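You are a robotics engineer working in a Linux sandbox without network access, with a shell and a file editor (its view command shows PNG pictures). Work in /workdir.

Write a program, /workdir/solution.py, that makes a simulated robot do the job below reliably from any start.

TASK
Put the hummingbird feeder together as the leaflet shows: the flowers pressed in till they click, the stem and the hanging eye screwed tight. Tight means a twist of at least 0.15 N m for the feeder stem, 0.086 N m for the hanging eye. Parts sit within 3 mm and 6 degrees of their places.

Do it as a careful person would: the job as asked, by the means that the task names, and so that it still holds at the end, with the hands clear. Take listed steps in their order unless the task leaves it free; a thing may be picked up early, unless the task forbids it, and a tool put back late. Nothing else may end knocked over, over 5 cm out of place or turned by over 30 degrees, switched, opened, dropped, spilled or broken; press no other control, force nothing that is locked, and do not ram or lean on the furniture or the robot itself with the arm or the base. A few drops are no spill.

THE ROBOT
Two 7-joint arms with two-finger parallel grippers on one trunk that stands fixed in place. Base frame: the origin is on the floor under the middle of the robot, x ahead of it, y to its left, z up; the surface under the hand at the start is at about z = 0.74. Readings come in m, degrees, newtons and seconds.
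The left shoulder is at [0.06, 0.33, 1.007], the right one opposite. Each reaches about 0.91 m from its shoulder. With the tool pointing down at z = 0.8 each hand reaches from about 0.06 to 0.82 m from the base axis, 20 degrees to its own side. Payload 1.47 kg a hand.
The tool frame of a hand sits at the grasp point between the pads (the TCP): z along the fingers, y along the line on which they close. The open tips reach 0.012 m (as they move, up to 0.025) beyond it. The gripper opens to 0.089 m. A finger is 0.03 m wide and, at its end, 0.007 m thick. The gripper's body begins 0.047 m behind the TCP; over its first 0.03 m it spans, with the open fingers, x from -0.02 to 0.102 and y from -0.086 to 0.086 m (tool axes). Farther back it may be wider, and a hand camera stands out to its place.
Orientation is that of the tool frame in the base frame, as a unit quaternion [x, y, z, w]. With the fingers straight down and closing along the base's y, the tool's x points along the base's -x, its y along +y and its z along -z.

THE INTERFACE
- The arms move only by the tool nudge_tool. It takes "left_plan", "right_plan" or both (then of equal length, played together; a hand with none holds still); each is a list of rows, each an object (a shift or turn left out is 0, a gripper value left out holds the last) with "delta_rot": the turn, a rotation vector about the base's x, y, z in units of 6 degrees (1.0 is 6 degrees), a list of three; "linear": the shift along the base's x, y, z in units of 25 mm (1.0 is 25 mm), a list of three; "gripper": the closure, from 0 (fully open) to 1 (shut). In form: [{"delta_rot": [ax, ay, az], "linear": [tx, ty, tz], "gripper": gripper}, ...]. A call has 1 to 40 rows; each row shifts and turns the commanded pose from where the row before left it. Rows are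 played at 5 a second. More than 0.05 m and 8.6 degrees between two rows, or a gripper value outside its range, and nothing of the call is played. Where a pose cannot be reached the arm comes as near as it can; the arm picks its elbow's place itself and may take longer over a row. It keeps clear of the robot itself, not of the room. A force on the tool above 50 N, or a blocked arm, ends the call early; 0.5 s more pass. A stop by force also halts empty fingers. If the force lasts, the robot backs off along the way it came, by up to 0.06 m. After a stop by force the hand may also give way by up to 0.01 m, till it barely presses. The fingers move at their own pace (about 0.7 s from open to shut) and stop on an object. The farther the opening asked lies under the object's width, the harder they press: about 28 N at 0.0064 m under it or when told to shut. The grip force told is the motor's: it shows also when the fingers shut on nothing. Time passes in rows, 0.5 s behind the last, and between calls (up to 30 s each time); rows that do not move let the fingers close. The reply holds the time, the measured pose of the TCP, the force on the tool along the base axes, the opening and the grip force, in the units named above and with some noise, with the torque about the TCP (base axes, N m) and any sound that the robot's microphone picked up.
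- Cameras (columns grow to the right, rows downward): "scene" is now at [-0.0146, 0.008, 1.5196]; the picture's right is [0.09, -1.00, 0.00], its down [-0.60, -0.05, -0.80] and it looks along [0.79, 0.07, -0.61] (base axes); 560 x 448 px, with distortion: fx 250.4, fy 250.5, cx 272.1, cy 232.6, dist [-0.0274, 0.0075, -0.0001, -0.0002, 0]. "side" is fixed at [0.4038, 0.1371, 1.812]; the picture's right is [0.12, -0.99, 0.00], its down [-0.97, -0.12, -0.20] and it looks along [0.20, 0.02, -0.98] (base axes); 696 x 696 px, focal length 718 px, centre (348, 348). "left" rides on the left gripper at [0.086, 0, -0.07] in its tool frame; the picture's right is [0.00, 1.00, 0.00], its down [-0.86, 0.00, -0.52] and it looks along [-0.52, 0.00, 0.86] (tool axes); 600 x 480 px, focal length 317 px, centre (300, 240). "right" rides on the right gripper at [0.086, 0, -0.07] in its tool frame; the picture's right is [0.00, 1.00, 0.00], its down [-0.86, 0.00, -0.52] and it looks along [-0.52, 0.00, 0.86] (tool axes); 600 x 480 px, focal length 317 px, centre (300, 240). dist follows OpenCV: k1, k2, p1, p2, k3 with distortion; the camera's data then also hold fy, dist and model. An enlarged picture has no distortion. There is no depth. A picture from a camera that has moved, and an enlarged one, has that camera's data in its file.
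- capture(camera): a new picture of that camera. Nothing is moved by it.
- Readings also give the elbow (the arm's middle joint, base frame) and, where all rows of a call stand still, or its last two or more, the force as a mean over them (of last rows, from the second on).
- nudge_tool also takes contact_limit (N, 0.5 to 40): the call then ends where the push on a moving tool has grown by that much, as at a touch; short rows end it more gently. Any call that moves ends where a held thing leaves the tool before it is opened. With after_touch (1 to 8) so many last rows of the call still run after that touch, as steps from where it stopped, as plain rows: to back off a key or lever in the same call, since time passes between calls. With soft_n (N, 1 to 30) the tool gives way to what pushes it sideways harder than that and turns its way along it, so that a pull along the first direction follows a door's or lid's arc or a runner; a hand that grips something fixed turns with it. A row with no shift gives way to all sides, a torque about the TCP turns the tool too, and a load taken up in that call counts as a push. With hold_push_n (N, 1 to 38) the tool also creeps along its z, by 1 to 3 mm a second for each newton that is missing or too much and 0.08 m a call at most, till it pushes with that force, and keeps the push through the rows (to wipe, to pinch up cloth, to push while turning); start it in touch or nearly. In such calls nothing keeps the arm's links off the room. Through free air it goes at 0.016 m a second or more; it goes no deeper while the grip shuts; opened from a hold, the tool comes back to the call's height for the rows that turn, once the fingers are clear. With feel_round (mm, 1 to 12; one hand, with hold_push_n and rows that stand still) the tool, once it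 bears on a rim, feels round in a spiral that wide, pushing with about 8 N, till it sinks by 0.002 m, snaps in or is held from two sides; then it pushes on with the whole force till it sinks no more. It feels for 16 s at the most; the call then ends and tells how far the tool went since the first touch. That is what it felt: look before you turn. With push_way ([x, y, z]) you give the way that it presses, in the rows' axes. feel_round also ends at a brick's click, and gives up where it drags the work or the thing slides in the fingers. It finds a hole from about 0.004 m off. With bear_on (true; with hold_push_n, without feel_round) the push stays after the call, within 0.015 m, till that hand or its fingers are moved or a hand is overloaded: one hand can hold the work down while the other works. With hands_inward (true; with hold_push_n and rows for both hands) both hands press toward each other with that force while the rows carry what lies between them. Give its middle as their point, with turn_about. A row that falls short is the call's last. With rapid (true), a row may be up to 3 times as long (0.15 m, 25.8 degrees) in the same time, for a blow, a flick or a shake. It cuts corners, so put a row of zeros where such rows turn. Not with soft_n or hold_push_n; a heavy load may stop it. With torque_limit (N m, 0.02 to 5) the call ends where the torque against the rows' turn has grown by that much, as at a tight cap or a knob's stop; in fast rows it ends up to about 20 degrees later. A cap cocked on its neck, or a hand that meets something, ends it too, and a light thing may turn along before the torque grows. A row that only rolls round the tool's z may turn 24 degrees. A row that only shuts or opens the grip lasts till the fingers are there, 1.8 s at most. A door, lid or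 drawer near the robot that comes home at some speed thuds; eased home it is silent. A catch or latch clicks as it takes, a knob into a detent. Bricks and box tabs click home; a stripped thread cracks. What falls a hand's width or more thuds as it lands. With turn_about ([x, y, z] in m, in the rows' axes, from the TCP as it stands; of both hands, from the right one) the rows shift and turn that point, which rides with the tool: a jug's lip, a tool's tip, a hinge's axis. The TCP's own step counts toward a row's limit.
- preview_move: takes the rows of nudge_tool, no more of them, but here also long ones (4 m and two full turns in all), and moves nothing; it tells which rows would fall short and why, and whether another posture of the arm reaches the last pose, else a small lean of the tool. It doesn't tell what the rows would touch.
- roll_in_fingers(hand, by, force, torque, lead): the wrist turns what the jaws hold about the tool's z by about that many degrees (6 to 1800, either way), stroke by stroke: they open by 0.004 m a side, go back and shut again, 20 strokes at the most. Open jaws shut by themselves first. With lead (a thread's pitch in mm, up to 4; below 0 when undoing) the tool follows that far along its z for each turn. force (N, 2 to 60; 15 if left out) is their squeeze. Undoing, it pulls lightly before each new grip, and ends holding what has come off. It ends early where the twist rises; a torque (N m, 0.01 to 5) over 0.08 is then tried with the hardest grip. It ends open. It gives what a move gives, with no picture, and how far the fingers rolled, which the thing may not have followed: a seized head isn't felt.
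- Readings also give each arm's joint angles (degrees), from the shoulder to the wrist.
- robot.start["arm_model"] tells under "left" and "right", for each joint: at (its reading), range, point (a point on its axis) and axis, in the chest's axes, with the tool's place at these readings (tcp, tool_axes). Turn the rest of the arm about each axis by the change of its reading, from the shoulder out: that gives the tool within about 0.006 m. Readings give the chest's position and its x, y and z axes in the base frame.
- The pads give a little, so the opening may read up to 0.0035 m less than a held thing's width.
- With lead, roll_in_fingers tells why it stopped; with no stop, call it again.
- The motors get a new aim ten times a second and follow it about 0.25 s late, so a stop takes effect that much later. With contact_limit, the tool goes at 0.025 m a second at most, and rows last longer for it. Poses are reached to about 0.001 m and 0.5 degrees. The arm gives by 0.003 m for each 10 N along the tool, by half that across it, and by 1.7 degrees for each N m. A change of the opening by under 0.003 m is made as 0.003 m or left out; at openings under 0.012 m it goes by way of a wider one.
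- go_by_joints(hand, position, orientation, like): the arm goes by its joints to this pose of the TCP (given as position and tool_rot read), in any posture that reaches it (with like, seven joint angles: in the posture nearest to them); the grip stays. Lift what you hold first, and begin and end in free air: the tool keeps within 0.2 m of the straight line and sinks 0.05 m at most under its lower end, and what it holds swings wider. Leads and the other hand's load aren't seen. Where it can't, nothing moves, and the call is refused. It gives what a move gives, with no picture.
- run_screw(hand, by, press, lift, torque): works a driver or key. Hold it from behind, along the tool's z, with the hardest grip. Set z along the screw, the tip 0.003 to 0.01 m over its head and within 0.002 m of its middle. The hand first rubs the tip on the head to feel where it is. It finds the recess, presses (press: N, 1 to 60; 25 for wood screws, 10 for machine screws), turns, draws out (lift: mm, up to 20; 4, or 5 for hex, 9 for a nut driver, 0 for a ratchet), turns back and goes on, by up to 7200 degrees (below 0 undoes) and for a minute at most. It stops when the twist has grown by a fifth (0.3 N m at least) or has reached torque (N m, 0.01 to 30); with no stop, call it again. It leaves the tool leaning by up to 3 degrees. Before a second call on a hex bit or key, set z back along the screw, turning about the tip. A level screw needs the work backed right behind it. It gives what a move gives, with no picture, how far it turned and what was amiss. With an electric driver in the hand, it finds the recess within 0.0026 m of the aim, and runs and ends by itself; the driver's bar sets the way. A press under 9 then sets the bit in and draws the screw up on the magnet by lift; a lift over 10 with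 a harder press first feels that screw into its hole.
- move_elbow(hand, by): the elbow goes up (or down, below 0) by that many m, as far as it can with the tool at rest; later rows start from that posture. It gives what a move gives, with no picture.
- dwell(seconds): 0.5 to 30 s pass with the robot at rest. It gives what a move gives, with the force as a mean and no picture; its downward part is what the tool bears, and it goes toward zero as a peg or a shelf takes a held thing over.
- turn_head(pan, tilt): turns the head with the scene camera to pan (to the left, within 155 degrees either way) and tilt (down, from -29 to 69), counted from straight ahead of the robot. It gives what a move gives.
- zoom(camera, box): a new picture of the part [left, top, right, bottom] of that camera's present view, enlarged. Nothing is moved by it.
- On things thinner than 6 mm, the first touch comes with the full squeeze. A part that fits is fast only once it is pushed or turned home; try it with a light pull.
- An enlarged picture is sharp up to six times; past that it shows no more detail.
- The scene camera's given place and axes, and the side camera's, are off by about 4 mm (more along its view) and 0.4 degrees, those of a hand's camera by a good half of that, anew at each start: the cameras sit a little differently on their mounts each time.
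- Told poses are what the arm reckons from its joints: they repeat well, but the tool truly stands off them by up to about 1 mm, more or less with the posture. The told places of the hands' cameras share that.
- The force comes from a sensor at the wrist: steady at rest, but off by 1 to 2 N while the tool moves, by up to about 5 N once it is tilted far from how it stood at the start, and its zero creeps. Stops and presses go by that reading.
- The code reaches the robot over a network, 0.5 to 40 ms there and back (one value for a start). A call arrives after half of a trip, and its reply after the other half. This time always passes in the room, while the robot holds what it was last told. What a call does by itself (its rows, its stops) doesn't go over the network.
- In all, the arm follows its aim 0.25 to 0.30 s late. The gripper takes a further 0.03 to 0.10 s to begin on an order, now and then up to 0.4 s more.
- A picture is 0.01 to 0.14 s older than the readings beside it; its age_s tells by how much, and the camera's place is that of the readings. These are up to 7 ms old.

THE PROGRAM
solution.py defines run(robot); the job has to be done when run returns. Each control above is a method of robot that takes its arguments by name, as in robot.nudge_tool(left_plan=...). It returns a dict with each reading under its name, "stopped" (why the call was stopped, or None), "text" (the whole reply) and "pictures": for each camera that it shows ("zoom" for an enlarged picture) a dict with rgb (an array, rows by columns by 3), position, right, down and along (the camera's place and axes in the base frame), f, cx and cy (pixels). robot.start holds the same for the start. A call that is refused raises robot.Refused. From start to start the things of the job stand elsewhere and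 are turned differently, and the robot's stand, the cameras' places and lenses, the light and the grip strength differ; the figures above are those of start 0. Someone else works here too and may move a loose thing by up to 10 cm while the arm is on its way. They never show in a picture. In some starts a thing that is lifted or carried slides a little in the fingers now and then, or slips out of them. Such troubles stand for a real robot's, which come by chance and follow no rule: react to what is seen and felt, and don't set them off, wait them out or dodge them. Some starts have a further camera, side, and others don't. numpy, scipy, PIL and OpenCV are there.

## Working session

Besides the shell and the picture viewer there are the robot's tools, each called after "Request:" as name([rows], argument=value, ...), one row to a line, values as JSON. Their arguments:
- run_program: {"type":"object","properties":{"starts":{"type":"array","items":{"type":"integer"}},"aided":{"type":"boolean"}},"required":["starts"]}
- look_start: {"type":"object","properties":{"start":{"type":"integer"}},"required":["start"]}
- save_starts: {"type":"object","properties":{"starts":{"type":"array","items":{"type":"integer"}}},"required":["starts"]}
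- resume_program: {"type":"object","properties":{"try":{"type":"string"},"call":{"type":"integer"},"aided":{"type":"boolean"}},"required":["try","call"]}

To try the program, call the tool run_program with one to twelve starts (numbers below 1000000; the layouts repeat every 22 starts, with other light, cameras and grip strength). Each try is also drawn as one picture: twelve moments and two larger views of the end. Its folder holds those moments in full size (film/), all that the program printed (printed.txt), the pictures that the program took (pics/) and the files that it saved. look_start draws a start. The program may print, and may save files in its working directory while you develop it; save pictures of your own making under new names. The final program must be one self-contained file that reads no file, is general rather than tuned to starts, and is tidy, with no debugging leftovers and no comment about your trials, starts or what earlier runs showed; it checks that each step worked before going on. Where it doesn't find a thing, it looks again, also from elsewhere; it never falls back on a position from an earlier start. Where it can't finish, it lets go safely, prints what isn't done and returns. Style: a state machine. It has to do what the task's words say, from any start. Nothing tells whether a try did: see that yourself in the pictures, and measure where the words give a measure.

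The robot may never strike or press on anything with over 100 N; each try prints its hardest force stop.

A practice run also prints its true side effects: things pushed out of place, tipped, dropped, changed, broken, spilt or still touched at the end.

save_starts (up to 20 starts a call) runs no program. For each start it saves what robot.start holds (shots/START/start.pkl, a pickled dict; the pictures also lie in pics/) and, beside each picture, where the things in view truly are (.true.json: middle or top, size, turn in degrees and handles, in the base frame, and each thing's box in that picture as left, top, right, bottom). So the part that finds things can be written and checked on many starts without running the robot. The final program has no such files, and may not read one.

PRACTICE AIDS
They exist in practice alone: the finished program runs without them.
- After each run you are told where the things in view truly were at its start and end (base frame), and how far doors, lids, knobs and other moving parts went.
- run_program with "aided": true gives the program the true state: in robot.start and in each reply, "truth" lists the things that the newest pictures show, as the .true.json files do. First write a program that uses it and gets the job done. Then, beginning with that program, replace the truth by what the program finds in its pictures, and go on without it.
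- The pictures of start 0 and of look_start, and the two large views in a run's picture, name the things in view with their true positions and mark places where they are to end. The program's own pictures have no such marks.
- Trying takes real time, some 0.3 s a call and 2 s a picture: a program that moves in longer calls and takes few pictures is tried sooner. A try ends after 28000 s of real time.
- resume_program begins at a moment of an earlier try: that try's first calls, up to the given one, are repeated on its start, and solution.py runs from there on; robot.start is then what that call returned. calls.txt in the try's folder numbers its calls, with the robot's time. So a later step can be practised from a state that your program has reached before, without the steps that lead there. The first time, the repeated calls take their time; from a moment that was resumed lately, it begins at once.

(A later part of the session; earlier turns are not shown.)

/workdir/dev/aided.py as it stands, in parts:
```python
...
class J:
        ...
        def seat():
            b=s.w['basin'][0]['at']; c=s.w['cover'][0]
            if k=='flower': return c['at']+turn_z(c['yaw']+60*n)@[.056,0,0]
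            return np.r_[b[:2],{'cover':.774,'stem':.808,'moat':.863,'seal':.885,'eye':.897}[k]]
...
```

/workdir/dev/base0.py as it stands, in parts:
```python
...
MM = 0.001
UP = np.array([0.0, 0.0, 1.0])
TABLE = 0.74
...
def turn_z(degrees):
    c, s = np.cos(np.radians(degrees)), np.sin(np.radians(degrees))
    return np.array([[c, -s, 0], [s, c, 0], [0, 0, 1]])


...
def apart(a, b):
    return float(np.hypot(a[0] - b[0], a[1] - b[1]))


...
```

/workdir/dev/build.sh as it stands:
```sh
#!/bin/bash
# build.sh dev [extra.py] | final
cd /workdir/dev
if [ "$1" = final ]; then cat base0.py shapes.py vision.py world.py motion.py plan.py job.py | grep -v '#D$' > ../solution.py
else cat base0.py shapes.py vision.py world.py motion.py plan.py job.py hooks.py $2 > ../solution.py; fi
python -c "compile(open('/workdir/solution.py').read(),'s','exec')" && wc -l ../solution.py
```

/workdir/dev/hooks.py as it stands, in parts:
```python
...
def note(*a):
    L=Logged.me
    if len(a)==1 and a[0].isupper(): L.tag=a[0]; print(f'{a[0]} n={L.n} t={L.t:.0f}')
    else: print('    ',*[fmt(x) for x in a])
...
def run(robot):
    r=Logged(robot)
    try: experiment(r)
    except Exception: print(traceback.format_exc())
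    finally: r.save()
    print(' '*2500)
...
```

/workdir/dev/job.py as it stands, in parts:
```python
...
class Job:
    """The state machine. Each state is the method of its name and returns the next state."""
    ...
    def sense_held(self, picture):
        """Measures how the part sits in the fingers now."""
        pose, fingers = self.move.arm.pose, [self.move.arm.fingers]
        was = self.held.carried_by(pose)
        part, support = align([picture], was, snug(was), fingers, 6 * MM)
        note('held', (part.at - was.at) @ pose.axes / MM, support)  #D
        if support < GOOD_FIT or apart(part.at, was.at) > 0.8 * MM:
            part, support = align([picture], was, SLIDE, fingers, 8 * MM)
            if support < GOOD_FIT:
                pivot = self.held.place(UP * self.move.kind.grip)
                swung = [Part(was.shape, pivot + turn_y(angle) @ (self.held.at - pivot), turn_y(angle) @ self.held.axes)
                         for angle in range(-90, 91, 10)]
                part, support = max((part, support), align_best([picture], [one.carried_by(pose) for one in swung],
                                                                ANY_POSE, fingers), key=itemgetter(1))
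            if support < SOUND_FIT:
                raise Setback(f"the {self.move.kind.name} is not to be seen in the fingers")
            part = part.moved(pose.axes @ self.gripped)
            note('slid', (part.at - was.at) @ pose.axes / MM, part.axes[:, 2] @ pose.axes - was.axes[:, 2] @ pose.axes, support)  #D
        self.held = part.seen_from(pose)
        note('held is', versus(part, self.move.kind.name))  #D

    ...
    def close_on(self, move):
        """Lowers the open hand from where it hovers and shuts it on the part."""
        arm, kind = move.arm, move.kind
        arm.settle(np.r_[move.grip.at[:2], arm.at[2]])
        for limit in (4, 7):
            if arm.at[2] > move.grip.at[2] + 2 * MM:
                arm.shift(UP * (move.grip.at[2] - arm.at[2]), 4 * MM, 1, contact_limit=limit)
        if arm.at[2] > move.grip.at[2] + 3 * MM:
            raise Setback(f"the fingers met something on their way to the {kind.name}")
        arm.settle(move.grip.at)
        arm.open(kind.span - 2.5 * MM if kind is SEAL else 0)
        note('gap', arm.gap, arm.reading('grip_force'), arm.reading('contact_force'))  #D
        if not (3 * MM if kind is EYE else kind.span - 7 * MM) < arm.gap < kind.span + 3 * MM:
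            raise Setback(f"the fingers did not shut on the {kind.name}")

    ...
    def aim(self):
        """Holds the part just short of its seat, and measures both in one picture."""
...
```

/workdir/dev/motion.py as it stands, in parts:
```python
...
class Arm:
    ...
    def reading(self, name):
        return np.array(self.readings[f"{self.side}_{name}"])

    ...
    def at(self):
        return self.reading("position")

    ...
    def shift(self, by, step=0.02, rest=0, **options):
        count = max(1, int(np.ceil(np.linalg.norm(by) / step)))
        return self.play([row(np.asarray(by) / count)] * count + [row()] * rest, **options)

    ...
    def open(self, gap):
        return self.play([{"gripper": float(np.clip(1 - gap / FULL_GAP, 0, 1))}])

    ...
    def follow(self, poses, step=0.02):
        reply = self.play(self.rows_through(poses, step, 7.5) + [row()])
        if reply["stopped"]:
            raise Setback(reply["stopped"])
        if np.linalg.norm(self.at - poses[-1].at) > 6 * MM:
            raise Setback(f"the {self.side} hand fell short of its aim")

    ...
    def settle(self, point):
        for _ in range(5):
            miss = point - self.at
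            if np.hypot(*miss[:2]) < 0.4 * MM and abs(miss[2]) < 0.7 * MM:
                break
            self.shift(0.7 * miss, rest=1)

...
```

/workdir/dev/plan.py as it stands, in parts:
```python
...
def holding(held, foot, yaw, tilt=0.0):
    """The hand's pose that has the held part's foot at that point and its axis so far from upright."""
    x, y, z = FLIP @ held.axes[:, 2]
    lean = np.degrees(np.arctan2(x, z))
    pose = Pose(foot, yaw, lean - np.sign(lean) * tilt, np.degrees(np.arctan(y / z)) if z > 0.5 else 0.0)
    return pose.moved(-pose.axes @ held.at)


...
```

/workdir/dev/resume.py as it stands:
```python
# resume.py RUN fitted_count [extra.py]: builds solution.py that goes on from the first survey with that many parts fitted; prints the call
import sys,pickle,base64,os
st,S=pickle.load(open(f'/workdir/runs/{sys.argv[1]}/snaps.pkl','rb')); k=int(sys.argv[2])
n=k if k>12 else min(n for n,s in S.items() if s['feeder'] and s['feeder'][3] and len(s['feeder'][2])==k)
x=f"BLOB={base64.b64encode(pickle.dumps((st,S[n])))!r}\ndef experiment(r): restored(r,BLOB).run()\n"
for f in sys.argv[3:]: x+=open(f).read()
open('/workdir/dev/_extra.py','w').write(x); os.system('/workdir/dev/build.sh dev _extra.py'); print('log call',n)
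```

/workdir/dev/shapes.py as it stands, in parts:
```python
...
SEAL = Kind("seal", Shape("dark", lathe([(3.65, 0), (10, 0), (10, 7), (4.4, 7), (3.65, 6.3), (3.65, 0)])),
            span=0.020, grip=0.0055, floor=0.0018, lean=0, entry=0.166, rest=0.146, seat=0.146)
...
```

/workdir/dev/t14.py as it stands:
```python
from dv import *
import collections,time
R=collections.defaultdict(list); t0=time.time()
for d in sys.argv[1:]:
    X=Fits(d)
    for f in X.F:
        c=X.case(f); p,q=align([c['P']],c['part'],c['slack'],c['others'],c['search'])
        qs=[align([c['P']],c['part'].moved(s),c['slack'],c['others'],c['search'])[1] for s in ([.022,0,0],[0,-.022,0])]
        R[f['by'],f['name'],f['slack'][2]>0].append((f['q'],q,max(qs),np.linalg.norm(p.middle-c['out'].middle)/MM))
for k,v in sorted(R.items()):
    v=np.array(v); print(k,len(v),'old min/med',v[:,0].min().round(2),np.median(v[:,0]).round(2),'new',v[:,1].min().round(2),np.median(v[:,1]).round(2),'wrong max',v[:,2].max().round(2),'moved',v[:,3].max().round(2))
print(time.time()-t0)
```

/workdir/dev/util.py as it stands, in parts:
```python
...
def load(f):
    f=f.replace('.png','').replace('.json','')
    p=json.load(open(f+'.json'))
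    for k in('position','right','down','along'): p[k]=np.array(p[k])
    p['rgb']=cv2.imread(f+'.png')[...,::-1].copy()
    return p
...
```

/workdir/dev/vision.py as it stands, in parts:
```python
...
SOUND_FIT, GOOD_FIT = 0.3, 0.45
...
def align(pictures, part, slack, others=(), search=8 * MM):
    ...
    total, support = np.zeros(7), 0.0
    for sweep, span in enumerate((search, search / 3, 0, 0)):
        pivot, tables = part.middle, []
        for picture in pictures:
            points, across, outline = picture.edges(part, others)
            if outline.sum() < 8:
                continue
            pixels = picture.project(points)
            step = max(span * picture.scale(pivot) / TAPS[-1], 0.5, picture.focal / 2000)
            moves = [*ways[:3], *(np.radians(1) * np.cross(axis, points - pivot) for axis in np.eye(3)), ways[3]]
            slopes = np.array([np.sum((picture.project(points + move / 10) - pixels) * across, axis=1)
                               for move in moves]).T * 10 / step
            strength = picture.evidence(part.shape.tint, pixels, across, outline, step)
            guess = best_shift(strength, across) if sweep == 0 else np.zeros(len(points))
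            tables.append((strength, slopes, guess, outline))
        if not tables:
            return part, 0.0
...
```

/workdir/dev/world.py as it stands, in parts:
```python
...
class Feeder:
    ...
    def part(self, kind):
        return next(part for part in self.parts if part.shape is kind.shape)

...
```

View /workdir/v/m.png

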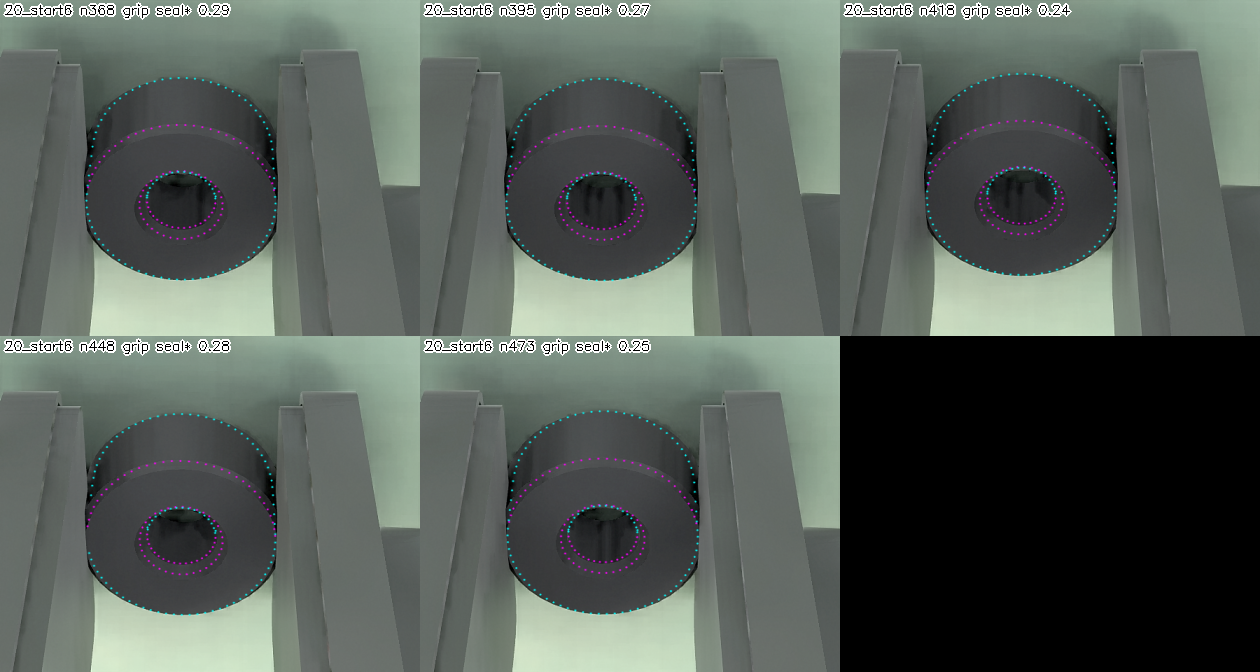

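```bash
cd /workdir; sed -i 's#0.5, picture.focal / 2000)#0.5, picture.focal / 1300)#' dev/vision.py; python dev/t14.py runs/020_start6 runs/020_start0 | cut -c1-120
cat > dev/x1.py <<'E'
def insert(j):
    move,arm,kind=j.move,j.move.arm,j.move.kind
    for squeeze in (None,0):
        if squeeze is not None: arm.open(0)
        print('gap',arm.gap,arm.reading('grip_force'))
        for dx,dy in ((0,0),(.8,0),(-.8,0),(0,.8),(0,-.8),(1.6,0),(-1.6,0),(0,1.6),(0,-1.6)):
            aside=turn_z(move.goal.yaw)@[dx*MM,dy*MM,0]
            above = holding(j.held, np.r_[move.seat.at[:2], TABLE + kind.entry + 4 * MM] + aside, move.goal.yaw)
            arm.follow([replace(above, at=np.r_[above.at[:2], arm.at[2]]), above], 0.01); arm.settle(above.at)
            rest = above.at[2] - 4 * MM - kind.entry + kind.rest; out=[]
            for limit in (3,6):
                arm.shift(UP * (rest - 6 * MM - arm.at[2]), 2.5 * MM, contact_limit=limit)
                out+=[(arm.at[2]-rest)/MM,arm.reading('contact_force')@turn_z(move.goal.yaw)]
                if arm.at[2]<rest+.003: break
            real=(arm.at-above.at+aside)@turn_z(move.goal.yaw)/MM
            arm.shift(UP * (above.at[2] - arm.at[2]), 5 * MM)
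            note('peck',dx,dy,real[:2],*out)
        j.aims=0; j.aim()
    raise SystemExit
Job.insert=insert
E
python - <<'E'
s=open('/workdir/dev/job.py').read()
s=s.replace("arm.open(kind.span - 2.5 * MM if kind is SEAL else 0)","arm.open(kind.span - 5 * MM if kind is SEAL else 0)")
s=s.replace("if support < GOOD_FIT or apart(part.at, was.at) > 0.8 * MM:","if support < GOOD_FIT or apart(part.at, was.at) > 1.4 * MM:")
open('/workdir/dev/job.py','w').write(s)
s=open('/workdir/dev/hooks.py').read()
s=s.replace("    except Exception: print(traceback.format_exc())","    except SystemExit: pass\n    except Exception: print(traceback.format_exc())")
open('/workdir/dev/hooks.py','w').write(s)
E
python dev/resume.py 020_start0 9 dev/x1.py; grep -c . runs/020_start0/calls.txt; python - <<'E'
import pickle
L=pickle.load(open('/workdir/runs/020_start0/log.pkl','rb')); print(len(L),[(e['n'],e['call'],e.get('t')) for e in L if 350<e['n']<357])
E
sed -n 351,356p runs/020_start0/calls.txt
```

```text
('aim', 'HOLE', False) 12 old min/med 0.91 0.97 new 0.91 0.97 wrong max 0.05 moved 0.02
('aim', 'POST', False) 2 old min/med 0.59 0.65 new 0.59 0.65 wrong max 0.02 moved 0.0
('aim', 'ROD', False) 2 old min/med 0.77 0.79 new 0.96 0.97 wrong max 0.27 moved 0.0
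('aim', 'stem', False) 2 old min/med 0.54 0.62 new 0.54 0.62 wrong max 0.22 moved 0.0
('approach', 'ant moat', False) 3 old min/med 0.8 0.85 new 0.82 0.91 wrong max 0.08 moved 0.01
('approach', 'cover', False) 2 old min/med 0.79 0.81 new 0.79 0.81 wrong max 0.79 moved 0.0
('approach', 'flower', False) 12 old min/med 0.83 0.86 new 0.84 0.89 wrong max 0.2 moved 0.02
('approach', 'seal', False) 16 old min/med 0.0 0.81 new 0.0 0.85 wrong max 0.75 moved 0.13
('approach', 'stem', False) 4 old min/med 0.6 0.72 new 0.66 0.75 wrong max 0.19 moved 0.04
('calibrate', 'fingers', True) 4 old min/med 0.41 0.5 new 0.41 0.5 wrong max 0.15 moved 0.01
('check', 'POST', True) 2 old min/med 0.94 0.94 new 0.94 0.95 wrong max 0.31 moved 0.03
('check', 'ant moat', True) 2 old min/med 0.53 0.61 new 0.63 0.69 wrong max 0.06 moved 0.02
('check', 'flower', True) 12 old min/med 0.72 0.77 new 0.75 0.8 wrong max 0.19 moved 0.02
('check', 'seal', True) 1 old min/med 0.12 0.12 new 0.2 0.2 wrong max 0.06 moved 0.24
('check', 'stem', True) 2 old min/med 0.62 0.62 new 0.68 0.7 wrong max 0.14 moved 0.03
('grip', 'ant moat', False) 2 old min/med 0.77 0.8 new 0.78 0.81 wrong max 0.16 moved 0.01
('grip', 'ant moat', True) 2 old min/med 0.72 0.78 new 0.79 0.82 wrong max 0.09 moved 0.03
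('grip', 'cover', False) 2 old min/med 0.68 0.7 new 0.68 0.7 wrong max 0.14 moved 0.0
('grip', 'cover', True) 2 old min/med 0.68 0.71 new 0.68 0.71 wrong max 0.14 moved 0.0
('grip', 'flower', False) 12 old min/med 0.67 0.77 new 0.73 0.83 wrong max 0.38 moved 0.03
('grip', 'flower', True) 12 old min/med 0.71 0.76 new 0.72 0.84 wrong max 0.34 moved 0.47
('grip', 'seal*', False) 8 old min/med 0.02 0.28 new 0.02 0.39 wrong max 0.38 moved 0.09
('grip', 'seal*', True) 2 old min/med 0.71 0.72 new 0.78 0.81 wrong max 0.14 moved 0.42
('grip', 'stem', False) 4 old min/med 0.54 0.64 new 0.56 0.68 wrong max 0.26 moved 0.05
('grip', 'stem', True) 4 old min/med 0.56 0.66 new 0.58 0.69 wrong max 0.23 moved 0.1
('measure_cover', 'cover', False) 58 old min/med 0.67 0.93 new 0.67 0.93 wrong max 0.98 moved 0.0
('measure_feeder', 'CONE', False) 2 old min/med 0.9 0.91 new 0.92 0.92 wrong max 0.92 moved 0.02
('measure_feeder', 'POST', False) 2 old min/med 0.98 0.98 new 1.0 1.0 wrong max 0.06 moved 0.07
('sense_held', 'ant moat', False) 2 old min/med 0.58 0.72 new 0.58 0.72 wrong max 0.11 moved 0.0
('sense_held', 'cover', False) 2 old min/med 0.54 0.58 new 0.54 0.58 wrong max 0.12 moved 0.0
('sense_held', 'flower', False) 12 old min/med 0.64 0.78 new 0.68 0.82 wrong max 0.25 moved 0.02
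('sense_held', 'flower', True) 4 old min/med 0.65 0.74 new 0.7 0.78 wrong max 0.28 moved 0.08
('sense_held', 'seal*', False) 3 old min/med 0.07 0.52 new 0.07 0.71 wrong max 0.22 moved 0.03
('sense_held', 'seal*', True) 2 old min/med 0.54 0.71 new 0.5 0.7 wrong max 0.27 moved 0.17
('sense_held', 'stem', False) 4 old min/med 0.61 0.71 new 0.6 0.72 wrong max 0.31 moved 0.02
('sense_held', 'stem', True) 1 old min/med 0.76 0.76 new 0.76 0.76 wrong max 0.31 moved 0.0
27.02245306968689
1596 ../solution.py
log call 353
625
625 [(351, 'nudge_tool', 488.2), (352, 'zoom', None), (353, 'zoom', None), (354, 'nudge_tool', 493.1), (355, 'zoom', None), (356, 'zoom', None)]
351 488.2 s nudge_tool
352 488.2 s zoom
353 488.6 s zoom
354 493.1 s nudge_tool
355 493.2 s zoom
356 493.2 s zoom
```

```bash
cd /workdir; ls; ls dev runs; wc -l dev/*.py solution.py
```

```text
data
dev
mont.py
pics
runs
shots
show.py
solution.py
start0
t.py
v
dev:
_extra.py
aided.py
base.py
base0.py
build.sh
cal1.py
collect.py
dv.py
e1.py
e2.py
e3.py
e4.py
e5.py
e6.py
e7.py
fv.py
hooks.py
job.py
lg.py
log.py
motion.py
motion_old.py
mt.py
parts0.py
plan.py
pr.py
ps.py
resume.py
shapes.py
t1.py
t10.py
t11.py
t12.py
t13.py
t14.py
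t2.py
t3.py
t4.py
t5.py
t6.py
t7.py
t8.py
t9.py
util.py
vision.py
world.py
x1.py

runs:
003_start1
004_start1
005_start1
006_start1
007_start1
008_start1
009_start1
010_start1
011_start5
012_start0
012_start1
012_start6
012_start8
013_start12
013_start16
013_start2
013_start3
013_start4
013_start5
013_start7
013_start9
014_start22
014_start23
014_start28
014_start30
014_start32
014_start33
014_start35
014_start36
014_start37
014_start39
014_start41
014_start43
015_start1
016_start0
016_start1
017_start0
017_start1
018_start0
018_start1
019_start0
019_start1
020_start0
020_start6
    22 dev/_extra.py
   198 dev/aided.py
    71 dev/base.py
    58 dev/base0.py
    43 dev/cal1.py
    10 dev/collect.py
    87 dev/dv.py
    24 dev/e1.py
    23 dev/e2.py
    39 dev/e3.py
    22 dev/e4.py
    19 dev/e5.py
    13 dev/e6.py
    25 dev/e7.py
     5 dev/fv.py
    89 dev/hooks.py
   489 dev/job.py
    13 dev/lg.py
    17 dev/log.py
   217 dev/motion.py
   179 dev/motion_old.py
    14 dev/mt.py
    54 dev/parts0.py
   190 dev/plan.py
     5 dev/pr.py
     9 dev/ps.py
     7 dev/resume.py
   144 dev/shapes.py
    15 dev/t1.py
    12 dev/t10.py
    26 dev/t11.py
    25 dev/t12.py
     6 dev/t13.py
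    12 dev/t14.py
    16 dev/t2.py
     9 dev/t3.py
    24 dev/t4.py
    23 dev/t5.py
     9 dev/t6.py
     6 dev/t7.py
    28 dev/t8.py
    23 dev/t9.py
    60 dev/util.py
   163 dev/vision.py
   224 dev/world.py
    20 dev/x1.py
  1596 solution.py
  4383 total
```

```bash
cd /workdir; cat dev/job.py
```

```text
# ---------------------------------------------------------------- The job

class State(Enum):
    SURVEY = auto()
    LOCATE = auto()
    CHOOSE = auto()
    SEARCH = auto()
    STUDY = auto()
    DRAW = auto()
    APPROACH = auto()
    GRIP = auto()
    SET_DOWN = auto()
    AIM = auto()
    INSERT = auto()
    PRESS = auto()
    SCREW = auto()
    RELEASE = auto()
    CHECK = auto()
    RECOVER = auto()
    DONE = auto()
    STUCK = auto()


SETBACKS_PER_STEP = 10
SETBACKS_PER_STEP = 4  #D
STATES_PER_STEP = 160
FEEDER_RANGE = 0.655
LOOKOUTS = [np.array([x, y, TABLE]) for x in (0.62, 0.84) for y in (0.1, -0.15, 0.38)]
PECKS = ([np.zeros(3)], [np.zeros(3), *circle(1.6 * MM, 6)], [np.zeros(3), *circle(1.6 * MM, 6), *circle(3.2 * MM, 11)])
LIGHTLY = 3


class Job:
    """The state machine. Each state is the method of its name and returns the next state."""

    def __init__(self, robot):
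        readings = dict(robot.start)
        self.robot, self.head = robot, Head(robot)
        self.arms = [Arm(robot, readings, side) for side in ("left", "right")]
        self.ground, self.table = np.full(GRID.shape[:2], TABLE + 0.11, np.float32), None
        self.feeder, self.loose, self.strays, self.suspect, self.lookouts = None, [], [], None, []
        self.move = self.held = self.gripped = self.hindered = self.sighted = None
        self.aims, self.clicked, self.drawn = 0, False, False

    def run(self):
        state, step, states, setbacks = State.SURVEY, 0, 0, 0
        while state not in (State.DONE, State.STUCK):
            if len(STEPS) - len(self.steps_left) > step:
                step, states, setbacks = step + 1, 0, 0
            states += 1
            note(state.name)  #D
            try:
                state = getattr(self, state.name.lower())()
            except (Setback, self.robot.Refused) as trouble:
                print(f"Setback in {state.name}: {trouble}")
                state, setbacks = State.RECOVER, setbacks + 1
            if setbacks > SETBACKS_PER_STEP or states > STATES_PER_STEP:
                state = State.STUCK
        if state is State.STUCK:
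            self.let_go()
        print("Not done: " + ", ".join(kind.name for kind in self.steps_left) if self.steps_left
              else "The feeder is assembled.")

    # ------------------------------------------------------------ What is known

    @property
    def steps_left(self):
        return STEPS[len(self.feeder.fitted) if self.feeder else 0:]

    @property
    def kind(self):
        return self.steps_left[0]

    @property
    def things(self):
        return self.loose + (self.feeder.parts if self.feeder else [])

    def relief(self, without=None):
        return Relief(self.ground, [part for part in self.things if part is not without])

    def loose_of(self, kind):
        return [part for part in self.loose if part.shape is kind.shape]

    def missing(self, kind):
        return self.steps_left.count(kind) - len(self.loose_of(kind))

    def take_stock(self, view):
        """Notes the loose parts that stand upright in the view, and patches that may be the next part, fallen over."""
        view.explain(self.things, 7.5 * MM)
        on_block = np.abs(self.ground - TABLE - BLOCK_HEIGHT) < MM
        for kind in (COVER, MOAT, FLOWER, STEM, EYE, SEAL):
            height, region = (TABLE + BLOCK_HEIGHT - COVER_TOP, on_block) if kind is FLOWER else (TABLE, self.table)
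            for _ in range(self.missing(kind)):
                part = view.find(kind.shape, height, region)
                if part and self.suspect is not None and apart(part.middle, self.suspect) < 0.03:
                    self.strays.append(part.middle)
                elif part:
                    self.loose.append(part)
        if self.steps_left:
            shape, relief = self.kind.shape, self.relief()
            least = 0.2 * np.prod(np.sort(np.ptp(shape.corners, axis=0))[:2]) / CELL ** 2
            spots = [relief.meets(view, blob.mean(axis=0), 12 * MM) for blob in blobs(view.unexplained[shape.tint])
                     if len(blob) > least]
            self.strays += [spot for spot in spots if grown(self.table, -15 * MM)[cells(spot)]][:4]
        note('stock', len(self.loose), min([getattr(p, 'likeness', 1) for p in self.loose] + [1.0]), self.strays)  #D

    def sight_feeder(self, view):
        """Looks for the feeder in the view; where it is not as known, it has to be measured anew."""
        if self.feeder and self.feeder.fitted:
            seen = view.find(COVER.shape, TABLE + COVER.seat, self.table)
        else:
            seen = view.find(CONE, TABLE, self.table)
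        if seen and not self.feeder:
            self.feeder = Feeder(seen.at)
        elif seen and apart(seen.at, self.feeder.at) > 6 * MM:
            self.feeder.move_to(seen.at)
            self.feeder.measured = False
        return seen and seen.at

    def measure_feeder(self, arm):
        feeder = self.feeder
        if feeder.fitted:
            feeder.measure_cover(arm.look(feeder.part(COVER).corners, 10 * MM), arm.fingers)
        else:
            for shape, margin in ((CONE, 22 * MM), (POST, 6 * MM)):
                part = replace(feeder.frame, shape=shape)
                part, support = align([arm.look(part.corners, margin)], part, (8, 8, 0, 0, 0, 0), [arm.fingers], margin)
                note('basin', part.at, support)  #D
                if support < SOUND_FIT:
                    raise Setback("the basin's post is not where it was")
                feeder.move_to(part.at)
        feeder.measured = True
        note('feeder', feeder.at, feeder.frame.yaw, versus(feeder.frame, 'basin'))  #D

    def sense_held(self, picture):
        """Measures how the part sits in the fingers now."""
        pose, fingers = self.move.arm.pose, [self.move.arm.fingers]
        was = self.held.carried_by(pose)
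        part, support = align([picture], was, snug(was), fingers, 6 * MM)
        note('held', (part.at - was.at) @ pose.axes / MM, support)  #D
        if support < GOOD_FIT or apart(part.at, was.at) > 1.4 * MM:
            part, support = align([picture], was, SLIDE, fingers, 8 * MM)
            if support < GOOD_FIT:
                pivot = self.held.place(UP * self.move.kind.grip)
                swung = [Part(was.shape, pivot + turn_y(angle) @ (self.held.at - pivot), turn_y(angle) @ self.held.axes)
                         for angle in range(-90, 91, 10)]
                part, support = max((part, support), align_best([picture], [one.carried_by(pose) for one in swung],
                                                                ANY_POSE, fingers), key=itemgetter(1))
            if support < SOUND_FIT:
                raise Setback(f"the {self.move.kind.name} is not to be seen in the fingers")
            part = part.moved(pose.axes @ self.gripped)
            note('slid', (part.at - was.at) @ pose.axes / MM, part.axes[:, 2] @ pose.axes - was.axes[:, 2] @ pose.axes, support)  #D
        self.held = part.seen_from(pose)
        note('held is', versus(part, self.move.kind.name))  #D

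    def is_holding(self):
        return self.held is not None and self.move.arm.gap > 3 * MM

    # ------------------------------------------------------------ Moving

    def park(self, but=None):
        for arm in self.arms:
            if arm is not but and np.linalg.norm(arm.at - PARKED[arm.side].at) > 10 * MM:
                arm.travel(PARKED[arm.side], self.relief())

    def go(self, arm, pose, gap):
        """Brings an empty hand to the pose, with the other one out of the way."""
        self.park(but=arm)
        if abs(arm.gap - gap) > 3 * MM:
            arm.open(gap)
        if np.linalg.norm(arm.at - pose.at) < 15 * MM and arm.pose.swing(pose) < 20:
            arm.follow([pose])
        else:
            arm.travel(pose, self.relief())
        if arm.camera_offset is None:
            arm.calibrate()
            arm.open(gap)

    def close_on(self, move):
        """Lowers the open hand from where it hovers and shuts it on the part."""
        arm, kind = move.arm, move.kind
        arm.settle(np.r_[move.grip.at[:2], arm.at[2]])
        for limit in (4, 7):
            if arm.at[2] > move.grip.at[2] + 2 * MM:
                arm.shift(UP * (move.grip.at[2] - arm.at[2]), 4 * MM, 1, contact_limit=limit)
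        if arm.at[2] > move.grip.at[2] + 3 * MM:
            raise Setback(f"the fingers met something on their way to the {kind.name}")
        arm.settle(move.grip.at)
        arm.open(kind.span - 5 * MM if kind is SEAL else 0)
        note('gap', arm.gap, arm.reading('grip_force'), arm.reading('contact_force'))  #D
        if not (3 * MM if kind is EYE else kind.span - 7 * MM) < arm.gap < kind.span + 3 * MM:
            raise Setback(f"the fingers did not shut on the {kind.name}")

    def open_and_rise(self):
        arm, kind = self.move.arm, self.move.kind
        self.held = None
        arm.open(max(arm.gap, kind.span) + 8 * MM)
        rise = kind.shape.height - kind.floor + 20 * MM
        clear = arm.within_reach(arm.pose.moved(UP * rise))
        arm.shift(UP * 10 * MM, rest=1)
        arm.follow([clear], 0.015)

    def let_go(self):
        """Puts down whatever is held, right where it is, and takes the hands away."""
        try:
            if self.is_holding():
                self.move.arm.shift(UP * (TABLE - self.move.arm.at[2]), 4 * MM, contact_limit=4)
            if self.move:
                self.open_and_rise()
            self.park()
        except (Setback, self.robot.Refused) as trouble:
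            print(f"The hands could not withdraw fully: {trouble}")

    # ------------------------------------------------------------ States: finding and choosing

    def survey(self):
        self.park()
        view = self.head.look()
        self.ground, self.table = view.ground()
        self.loose, self.strays, self.lookouts, self.move = [], [], list(LOOKOUTS), None
        self.sighted = self.sight_feeder(view)
        self.take_stock(view)
        if not self.feeder:
            return State.SEARCH
        return State.LOCATE if self.sighted is not None and not self.feeder.measured else State.CHOOSE

    def locate(self):
        """Measures the feeder from close by, which also tells how far off the head camera is."""
        top = max(part.corners[:, 2].max() for part in self.feeder.parts)
        arm, poses = viewpoints(self.arms[:1], np.r_[self.feeder.at[:2], top], 0.135, self.relief())
        self.go(arm, poses[0], FULL_GAP)
        self.measure_feeder(arm)
        if self.sighted is not None:
            self.head.offset[:2] += (self.feeder.at - self.sighted)[:2]
        note('head offset', self.head.offset)  #D
        return State.SURVEY

    def choose(self):
        if not self.steps_left:
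            return State.DONE
        kind = self.kind
        if self.missing(kind) and self.strays:
            return State.STUDY
        if not self.loose_of(kind):
            return State.SEARCH
        if self.feeder.fitted and apart(self.feeder.at, SHOULDER["left"]) > FEEDER_RANGE and not self.drawn:
            return State.DRAW
        parts = sorted(self.loose_of(kind), key=lambda part: apart(part.at, SHOULDER["left"]) - part.tilt)
        for part in parts:
            relief = self.relief(without=part)
            self.move = (plan_move(self.arms, kind, part, relief, seats=self.feeder.seats(kind))
                         or plan_move(self.arms, kind, part, relief, table=self.table))
            if self.move:
                note('move', kind.name, self.move.arm.side, self.move.grip, self.move.goal, bool(self.move.seat))  #D
                return State.APPROACH
        if self.feeder.fitted and apart(parts[0].middle, self.feeder.at) < 0.17:
            self.hindered = parts[0].middle
            return State.DRAW
        self.suspect = parts[0].middle
        raise Setback(f"there is no way to take the {kind.name}")

    def search(self):
        """Looks over the table with the hand cameras for what the head camera does not show."""
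        if not self.lookouts:
            raise Setback(f"the {self.kind.name if self.feeder else 'basin'} is nowhere to be seen")
        arm, poses = viewpoints(self.arms, self.lookouts.pop(0), 0.3, self.relief())
        self.go(arm, poses[0], FULL_GAP)
        view = Overhead([arm.look(GRID[::40, ::40].reshape(-1, 3), 0)])
        if not self.feeder:
            self.sight_feeder(view)
            return State.LOCATE if self.feeder else State.SEARCH
        self.take_stock(view)
        return State.CHOOSE

    def study(self):
        """Finds out from two viewpoints whether a stray patch is the next part, and how it lies."""
        kind, spot, pictures = self.kind, self.strays.pop(0), []
        arm, poses = viewpoints(self.arms, spot, 0.28 if kind is COVER else 0.18, self.relief(), (-0.045, 0.045))
        for pose in poses:
            self.go(arm, pose, FULL_GAP)
            pictures.append(arm.look(spot[None], np.ptp(kind.shape.corners, axis=0).max() / 2 + 0.045))
        part, support = any_pose(pictures, kind.shape, spot, self.things)
        note('study', spot, support, part and (part.at, part.tilt, bearing(part.axes[:, 2]), versus(part, kind.name)))  #D
        if support >= GOOD_FIT:
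            self.loose.append(part)
        self.suspect = None
        return State.CHOOSE

    def draw(self):
        """Slides the feeder to where the left hand reaches it better, or away from a part that it hinders."""
        kind = next(kind for kind in (MOAT, STEM, COVER) if kind not in self.steps_left)
        part, avoid = self.feeder.part(kind), self.hindered
        self.drawn, self.hindered = True, None
        shift = better_place(self.feeder.at, self.table, Relief(self.ground, self.loose), avoid) - self.feeder.at
        relief = Relief(self.ground, [thing for thing in self.things if thing.shape is not kind.shape])
        ways = grips(self.arms[:1], kind, part, 0, False, relief)
        note('draw', shift)  #D
        if not ways or not shift.any():
            return State.CHOOSE
        _, arm, grip = ways[0]
        self.move = Move(kind, arm, part, grip, grip.moved(shift))
        self.go(arm, self.move.hover, kind.span + PLAY)
        self.close_on(self.move)
        self.feeder.measured = False
        arm.follow([self.move.goal], 6 * MM)
        self.feeder.move_to(self.feeder.at + shift)
        self.open_and_rise()
        self.measure_feeder(arm)
        return State.SURVEY

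    # ------------------------------------------------------------ States: taking and carrying

    def approach(self):
        move, part, kind = self.move, self.move.part, self.move.kind
        self.go(move.arm, move.hover, kind.span + PLAY)
        picture = move.arm.look(part.corners, 14 * MM)
        guesses = spins_of(part) if part.tilt < NEARLY_UPRIGHT else [part]
        seen, support = align_best([picture], guesses, UPRIGHT, [move.arm.fingers], 12 * MM)
        note('look', (seen.middle - part.middle) / MM, support, versus(seen, kind.name))  #D
        if support < SOUND_FIT:
            self.suspect = part.middle
            raise Setback(f"the {kind.name} is not as it was seen")
        self.loose[self.loose.index(part)] = move.part = seen
        turned = kind is EYE and abs(seen.axes[:, 0] @ part.axes[:, 1]) > 0.07
        move.grip = move.grip.moved(seen.middle - part.middle)
        if turned or apart(seen.middle, part.middle) > 6 * MM or move.arm.spare_reach(move.hover) < -2 * MM:
            return State.CHOOSE
        return State.GRIP

    def grip(self):
        move, arm, kind = self.move, self.move.arm, self.move.kind
        self.close_on(move)
        pose, part = arm.pose, move.part
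        part = part.moved(pose.axes[:, 1] * (pose.axes[:, 1] @ (pose.at - part.place(UP * kind.grip))))
        if kind is SEAL:
            squeeze = np.eye(3) - np.outer(*[pose.axes[:, 1] @ part.axes] * 2) * (1 - arm.gap / kind.span)
            part = replace(part, shape=Shape("dark", kind.shape.bodies[0] @ squeeze))
        picture = arm.look(part.corners, 8 * MM)
        guesses = spins_of(part) if kind is FLOWER or part.tilt < NEARLY_UPRIGHT else [part]
        part, support = align_best([picture], guesses, snug(part), [arm.fingers], 5 * MM)
        note('gripped', part.seen_from(pose).at / MM, support, versus(part, kind.name))  #D
        if support < SOUND_FIT:
            raise Setback(f"the {kind.name} is not between the fingers")
        self.gripped = (part.middle - align([picture], part, SLIDE, [arm.fingers], 2 * MM)[0].middle) @ pose.axes
        note('bias', self.gripped / MM)  #D
        self.held, self.aims, self.clicked = part.seen_from(pose), 0, False
        self.loose.remove(move.part)
        if move.seat and apart(part.at, move.seat.at) < 4 * MM and part.at[2] < TABLE + kind.rest + 3 * MM:
            return self.fastening()
        arm.follow([pose.moved(UP * 20 * MM)], 0.01)
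        return State.AIM if move.seat else State.SET_DOWN

    def set_down(self):
        move, arm = self.move, self.move.arm
        planned = move.part.seen_from(move.grip).carried_by(move.goal)
        arm.travel(arm.within_reach(move.goal.moved(UP * 20 * MM)), self.relief(), self.held)
        if planned.tilt < NEARLY_UPRIGHT and move.goal is not move.grip:
            self.sense_held(arm.look(self.held.carried_by(arm.pose).corners, 12 * MM))
            arm.follow([holding(self.held, planned.at + UP * 10 * MM, move.goal.yaw)])
        above = self.held.carried_by(arm.pose).corners[:, 2].min() - planned.corners[:, 2].min()
        arm.shift(-UP * (above + 4 * MM), 2 * MM, contact_limit=2.5)
        note('set down', (self.held.carried_by(arm.pose).at - planned.at) / MM)  #D
        self.loose.append(planned)
        self.open_and_rise()
        return State.SURVEY

    def aim(self):
        """Holds the part just short of its seat, and measures both in one picture."""
        move, arm, kind = self.move, self.move.arm, self.move.kind
        if self.aims == len(PECKS):
            raise Setback(f"the {kind.name} does not go in")
        back = 0 if kind is COVER else (kind.span / 2 + 2 * MM) * toward(move.goal.yaw)
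        foot = np.r_[move.seat.at[:2], TABLE + max(kind.entry + 14 * MM, 0.09 * (kind is COVER))] - back
        arm.travel(arm.within_reach(holding(self.held, foot, move.goal.yaw)), self.relief(), self.held)
        target = self.feeder.target(kind, move.seat)
        picture = arm.look(np.vstack([self.held.carried_by(arm.pose).corners, target.corners]), 10 * MM)
        self.sense_held(picture)
        if kind is not COVER:
            others = [arm.fingers, self.held.carried_by(arm.pose)]
            seen, support = align([picture], target, (5, 5, 0, 0, 0, 0), others, 8 * MM)
            note('target', (seen.at - target.at) / MM, support)  #D
            if support < SOUND_FIT:
                raise Setback(f"the place for the {kind.name} is not where it was")
            move.seat = move.seat.moved(seen.at - target.at)
            self.feeder.move_to(self.feeder.at + seen.at - target.at)
        self.aims += 1
        return State.INSERT

    # ------------------------------------------------------------ States: fitting

    def insert(self):
        move, arm, kind = self.move, self.move.arm, self.move.kind
        for aside in PECKS[self.aims - 1]:
            above = holding(self.held, np.r_[move.seat.at[:2], TABLE + kind.entry + 4 * MM] + aside, move.goal.yaw)
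            arm.follow([replace(above, at=np.r_[above.at[:2], arm.at[2]]), above], 0.01)
            arm.settle(above.at)
            rest = above.at[2] - 4 * MM - kind.entry + kind.rest
            for limit in (3, 6):
                reply = arm.shift(UP * (rest - 6 * MM - arm.at[2]), 2.5 * MM, contact_limit=limit)
                self.clicked |= "snap" in reply.get("heard", "")
                note('down', aside / MM, (arm.at[2] - rest) / MM, arm.reading('contact_force'), bool(reply['stopped']), reply.get('heard'))  #D
                if not self.is_holding() or not (reply["stopped"] or self.clicked):
                    raise Setback(f"the {kind.name} met nothing where the feeder should be")
                if arm.at[2] < rest + 3 * MM:
                    return self.fastening()
            arm.shift(UP * (above.at[2] - arm.at[2]), 5 * MM)
        return State.AIM

    def fastening(self):
        self.held, kind = None, self.move.kind
        return State.SCREW if kind.twist else State.PRESS if kind is FLOWER else State.RELEASE

    def press(self):
        for force in (18, 26, 36):
            if not self.clicked:
                self.clicked = "snap" in self.move.arm.bear_down(force).get("heard", "")
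                note('press', force, self.clicked, self.move.arm.reading('contact_force'), self.move.arm.at)  #D
        self.move.arm.bear_down(LIGHTLY)
        note('eased', self.move.arm.reading('contact_force'), self.move.arm.at)  #D
        return State.RELEASE

    def screw(self):
        """Turns the part down in half turns, then tightens it while bearing down so that the basin cannot follow."""
        arm, kind = self.move.arm, self.move.kind
        axis, end, turned = arm.at, arm.heading(arm.at) - 90, 0.0
        while turned < 2400:
            if arm.pose.yaw < end + 30:
                arm.open(kind.span + PLAY)
                arm.roll(180)
                arm.settle(axis - UP * min(turned / 360 * 1.5 * MM, kind.rest - kind.seat))
                arm.open(0)
            yaw = arm.pose.yaw
            arm.play([row()] * 3, hold_push_n=LIGHTLY)
            stopped = arm.roll(end - yaw, 15, hold_push_n=LIGHTLY, torque_limit=0.065)["stopped"]
            note('stroke', turned + yaw - arm.pose.yaw, arm.at, arm.reading('contact_force'), arm.reading('torque'), bool(stopped))  #D
            if stopped and self.tighten():
                return State.RELEASE
            turned += max(yaw - arm.pose.yaw, 30)
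        raise Setback(f"the {kind.name} does not get tight")

    def tighten(self):
        arm, twists = self.move.arm, []
        arm.bear_down(16)
        while len(twists) < 14 and not (twists and twists[-1] >= self.move.kind.twist):
            arm.play([row(turn=-3 * UP), row(), row()])
            twists.append(float(arm.reading("torque")[2]))
        note('twists', twists, arm.reading('contact_force'))  #D
        arm.bear_down(LIGHTLY)
        return twists[-1] >= self.move.kind.twist

    def release(self):
        self.open_and_rise()
        return State.CHECK

    def check(self):
        """Counts the part as fitted only when it is seen in its seat."""
        move, arm, kind = self.move, self.move.arm, self.move.kind
        seat = min(self.feeder.seats(kind), key=lambda one: apart(one.at, move.seat.at)).seen_from(self.feeder.frame)
        self.feeder.fitted.append(seat)
        try:
            self.measure_feeder(arm)
            part = self.feeder.target(kind, None) if kind is COVER else seat.carried_by(self.feeder.frame)
            picture = arm.look(part.corners, 8 * MM)
            seen, support = align_best([picture], spins_of(part), (0.5, 0.5, 2, 0, 0, 5), [arm.fingers], 5 * MM)
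            note('check', (seen.at - part.at) / MM, support)  #D
            if support < SOUND_FIT or np.linalg.norm(seen.at - part.at) > (4.5 if self.clicked else 2.8) * MM:
                raise Setback(f"the {kind.name} is not in its seat")
        except Setback:
            self.feeder.fitted.remove(seat)
            raise
        self.drawn = False
        return State.SURVEY

    def recover(self):
        """Brings a held part back to where it was taken, or else frees the hand, and starts the step afresh."""
        if self.feeder:
            self.feeder.measured = False
        if self.is_holding():
            self.move.goal, self.move.seat = self.move.grip, None
            return State.SET_DOWN
        if self.move:
            self.open_and_rise()
        return State.SURVEY


def run(robot):
    Job(robot).run()
```

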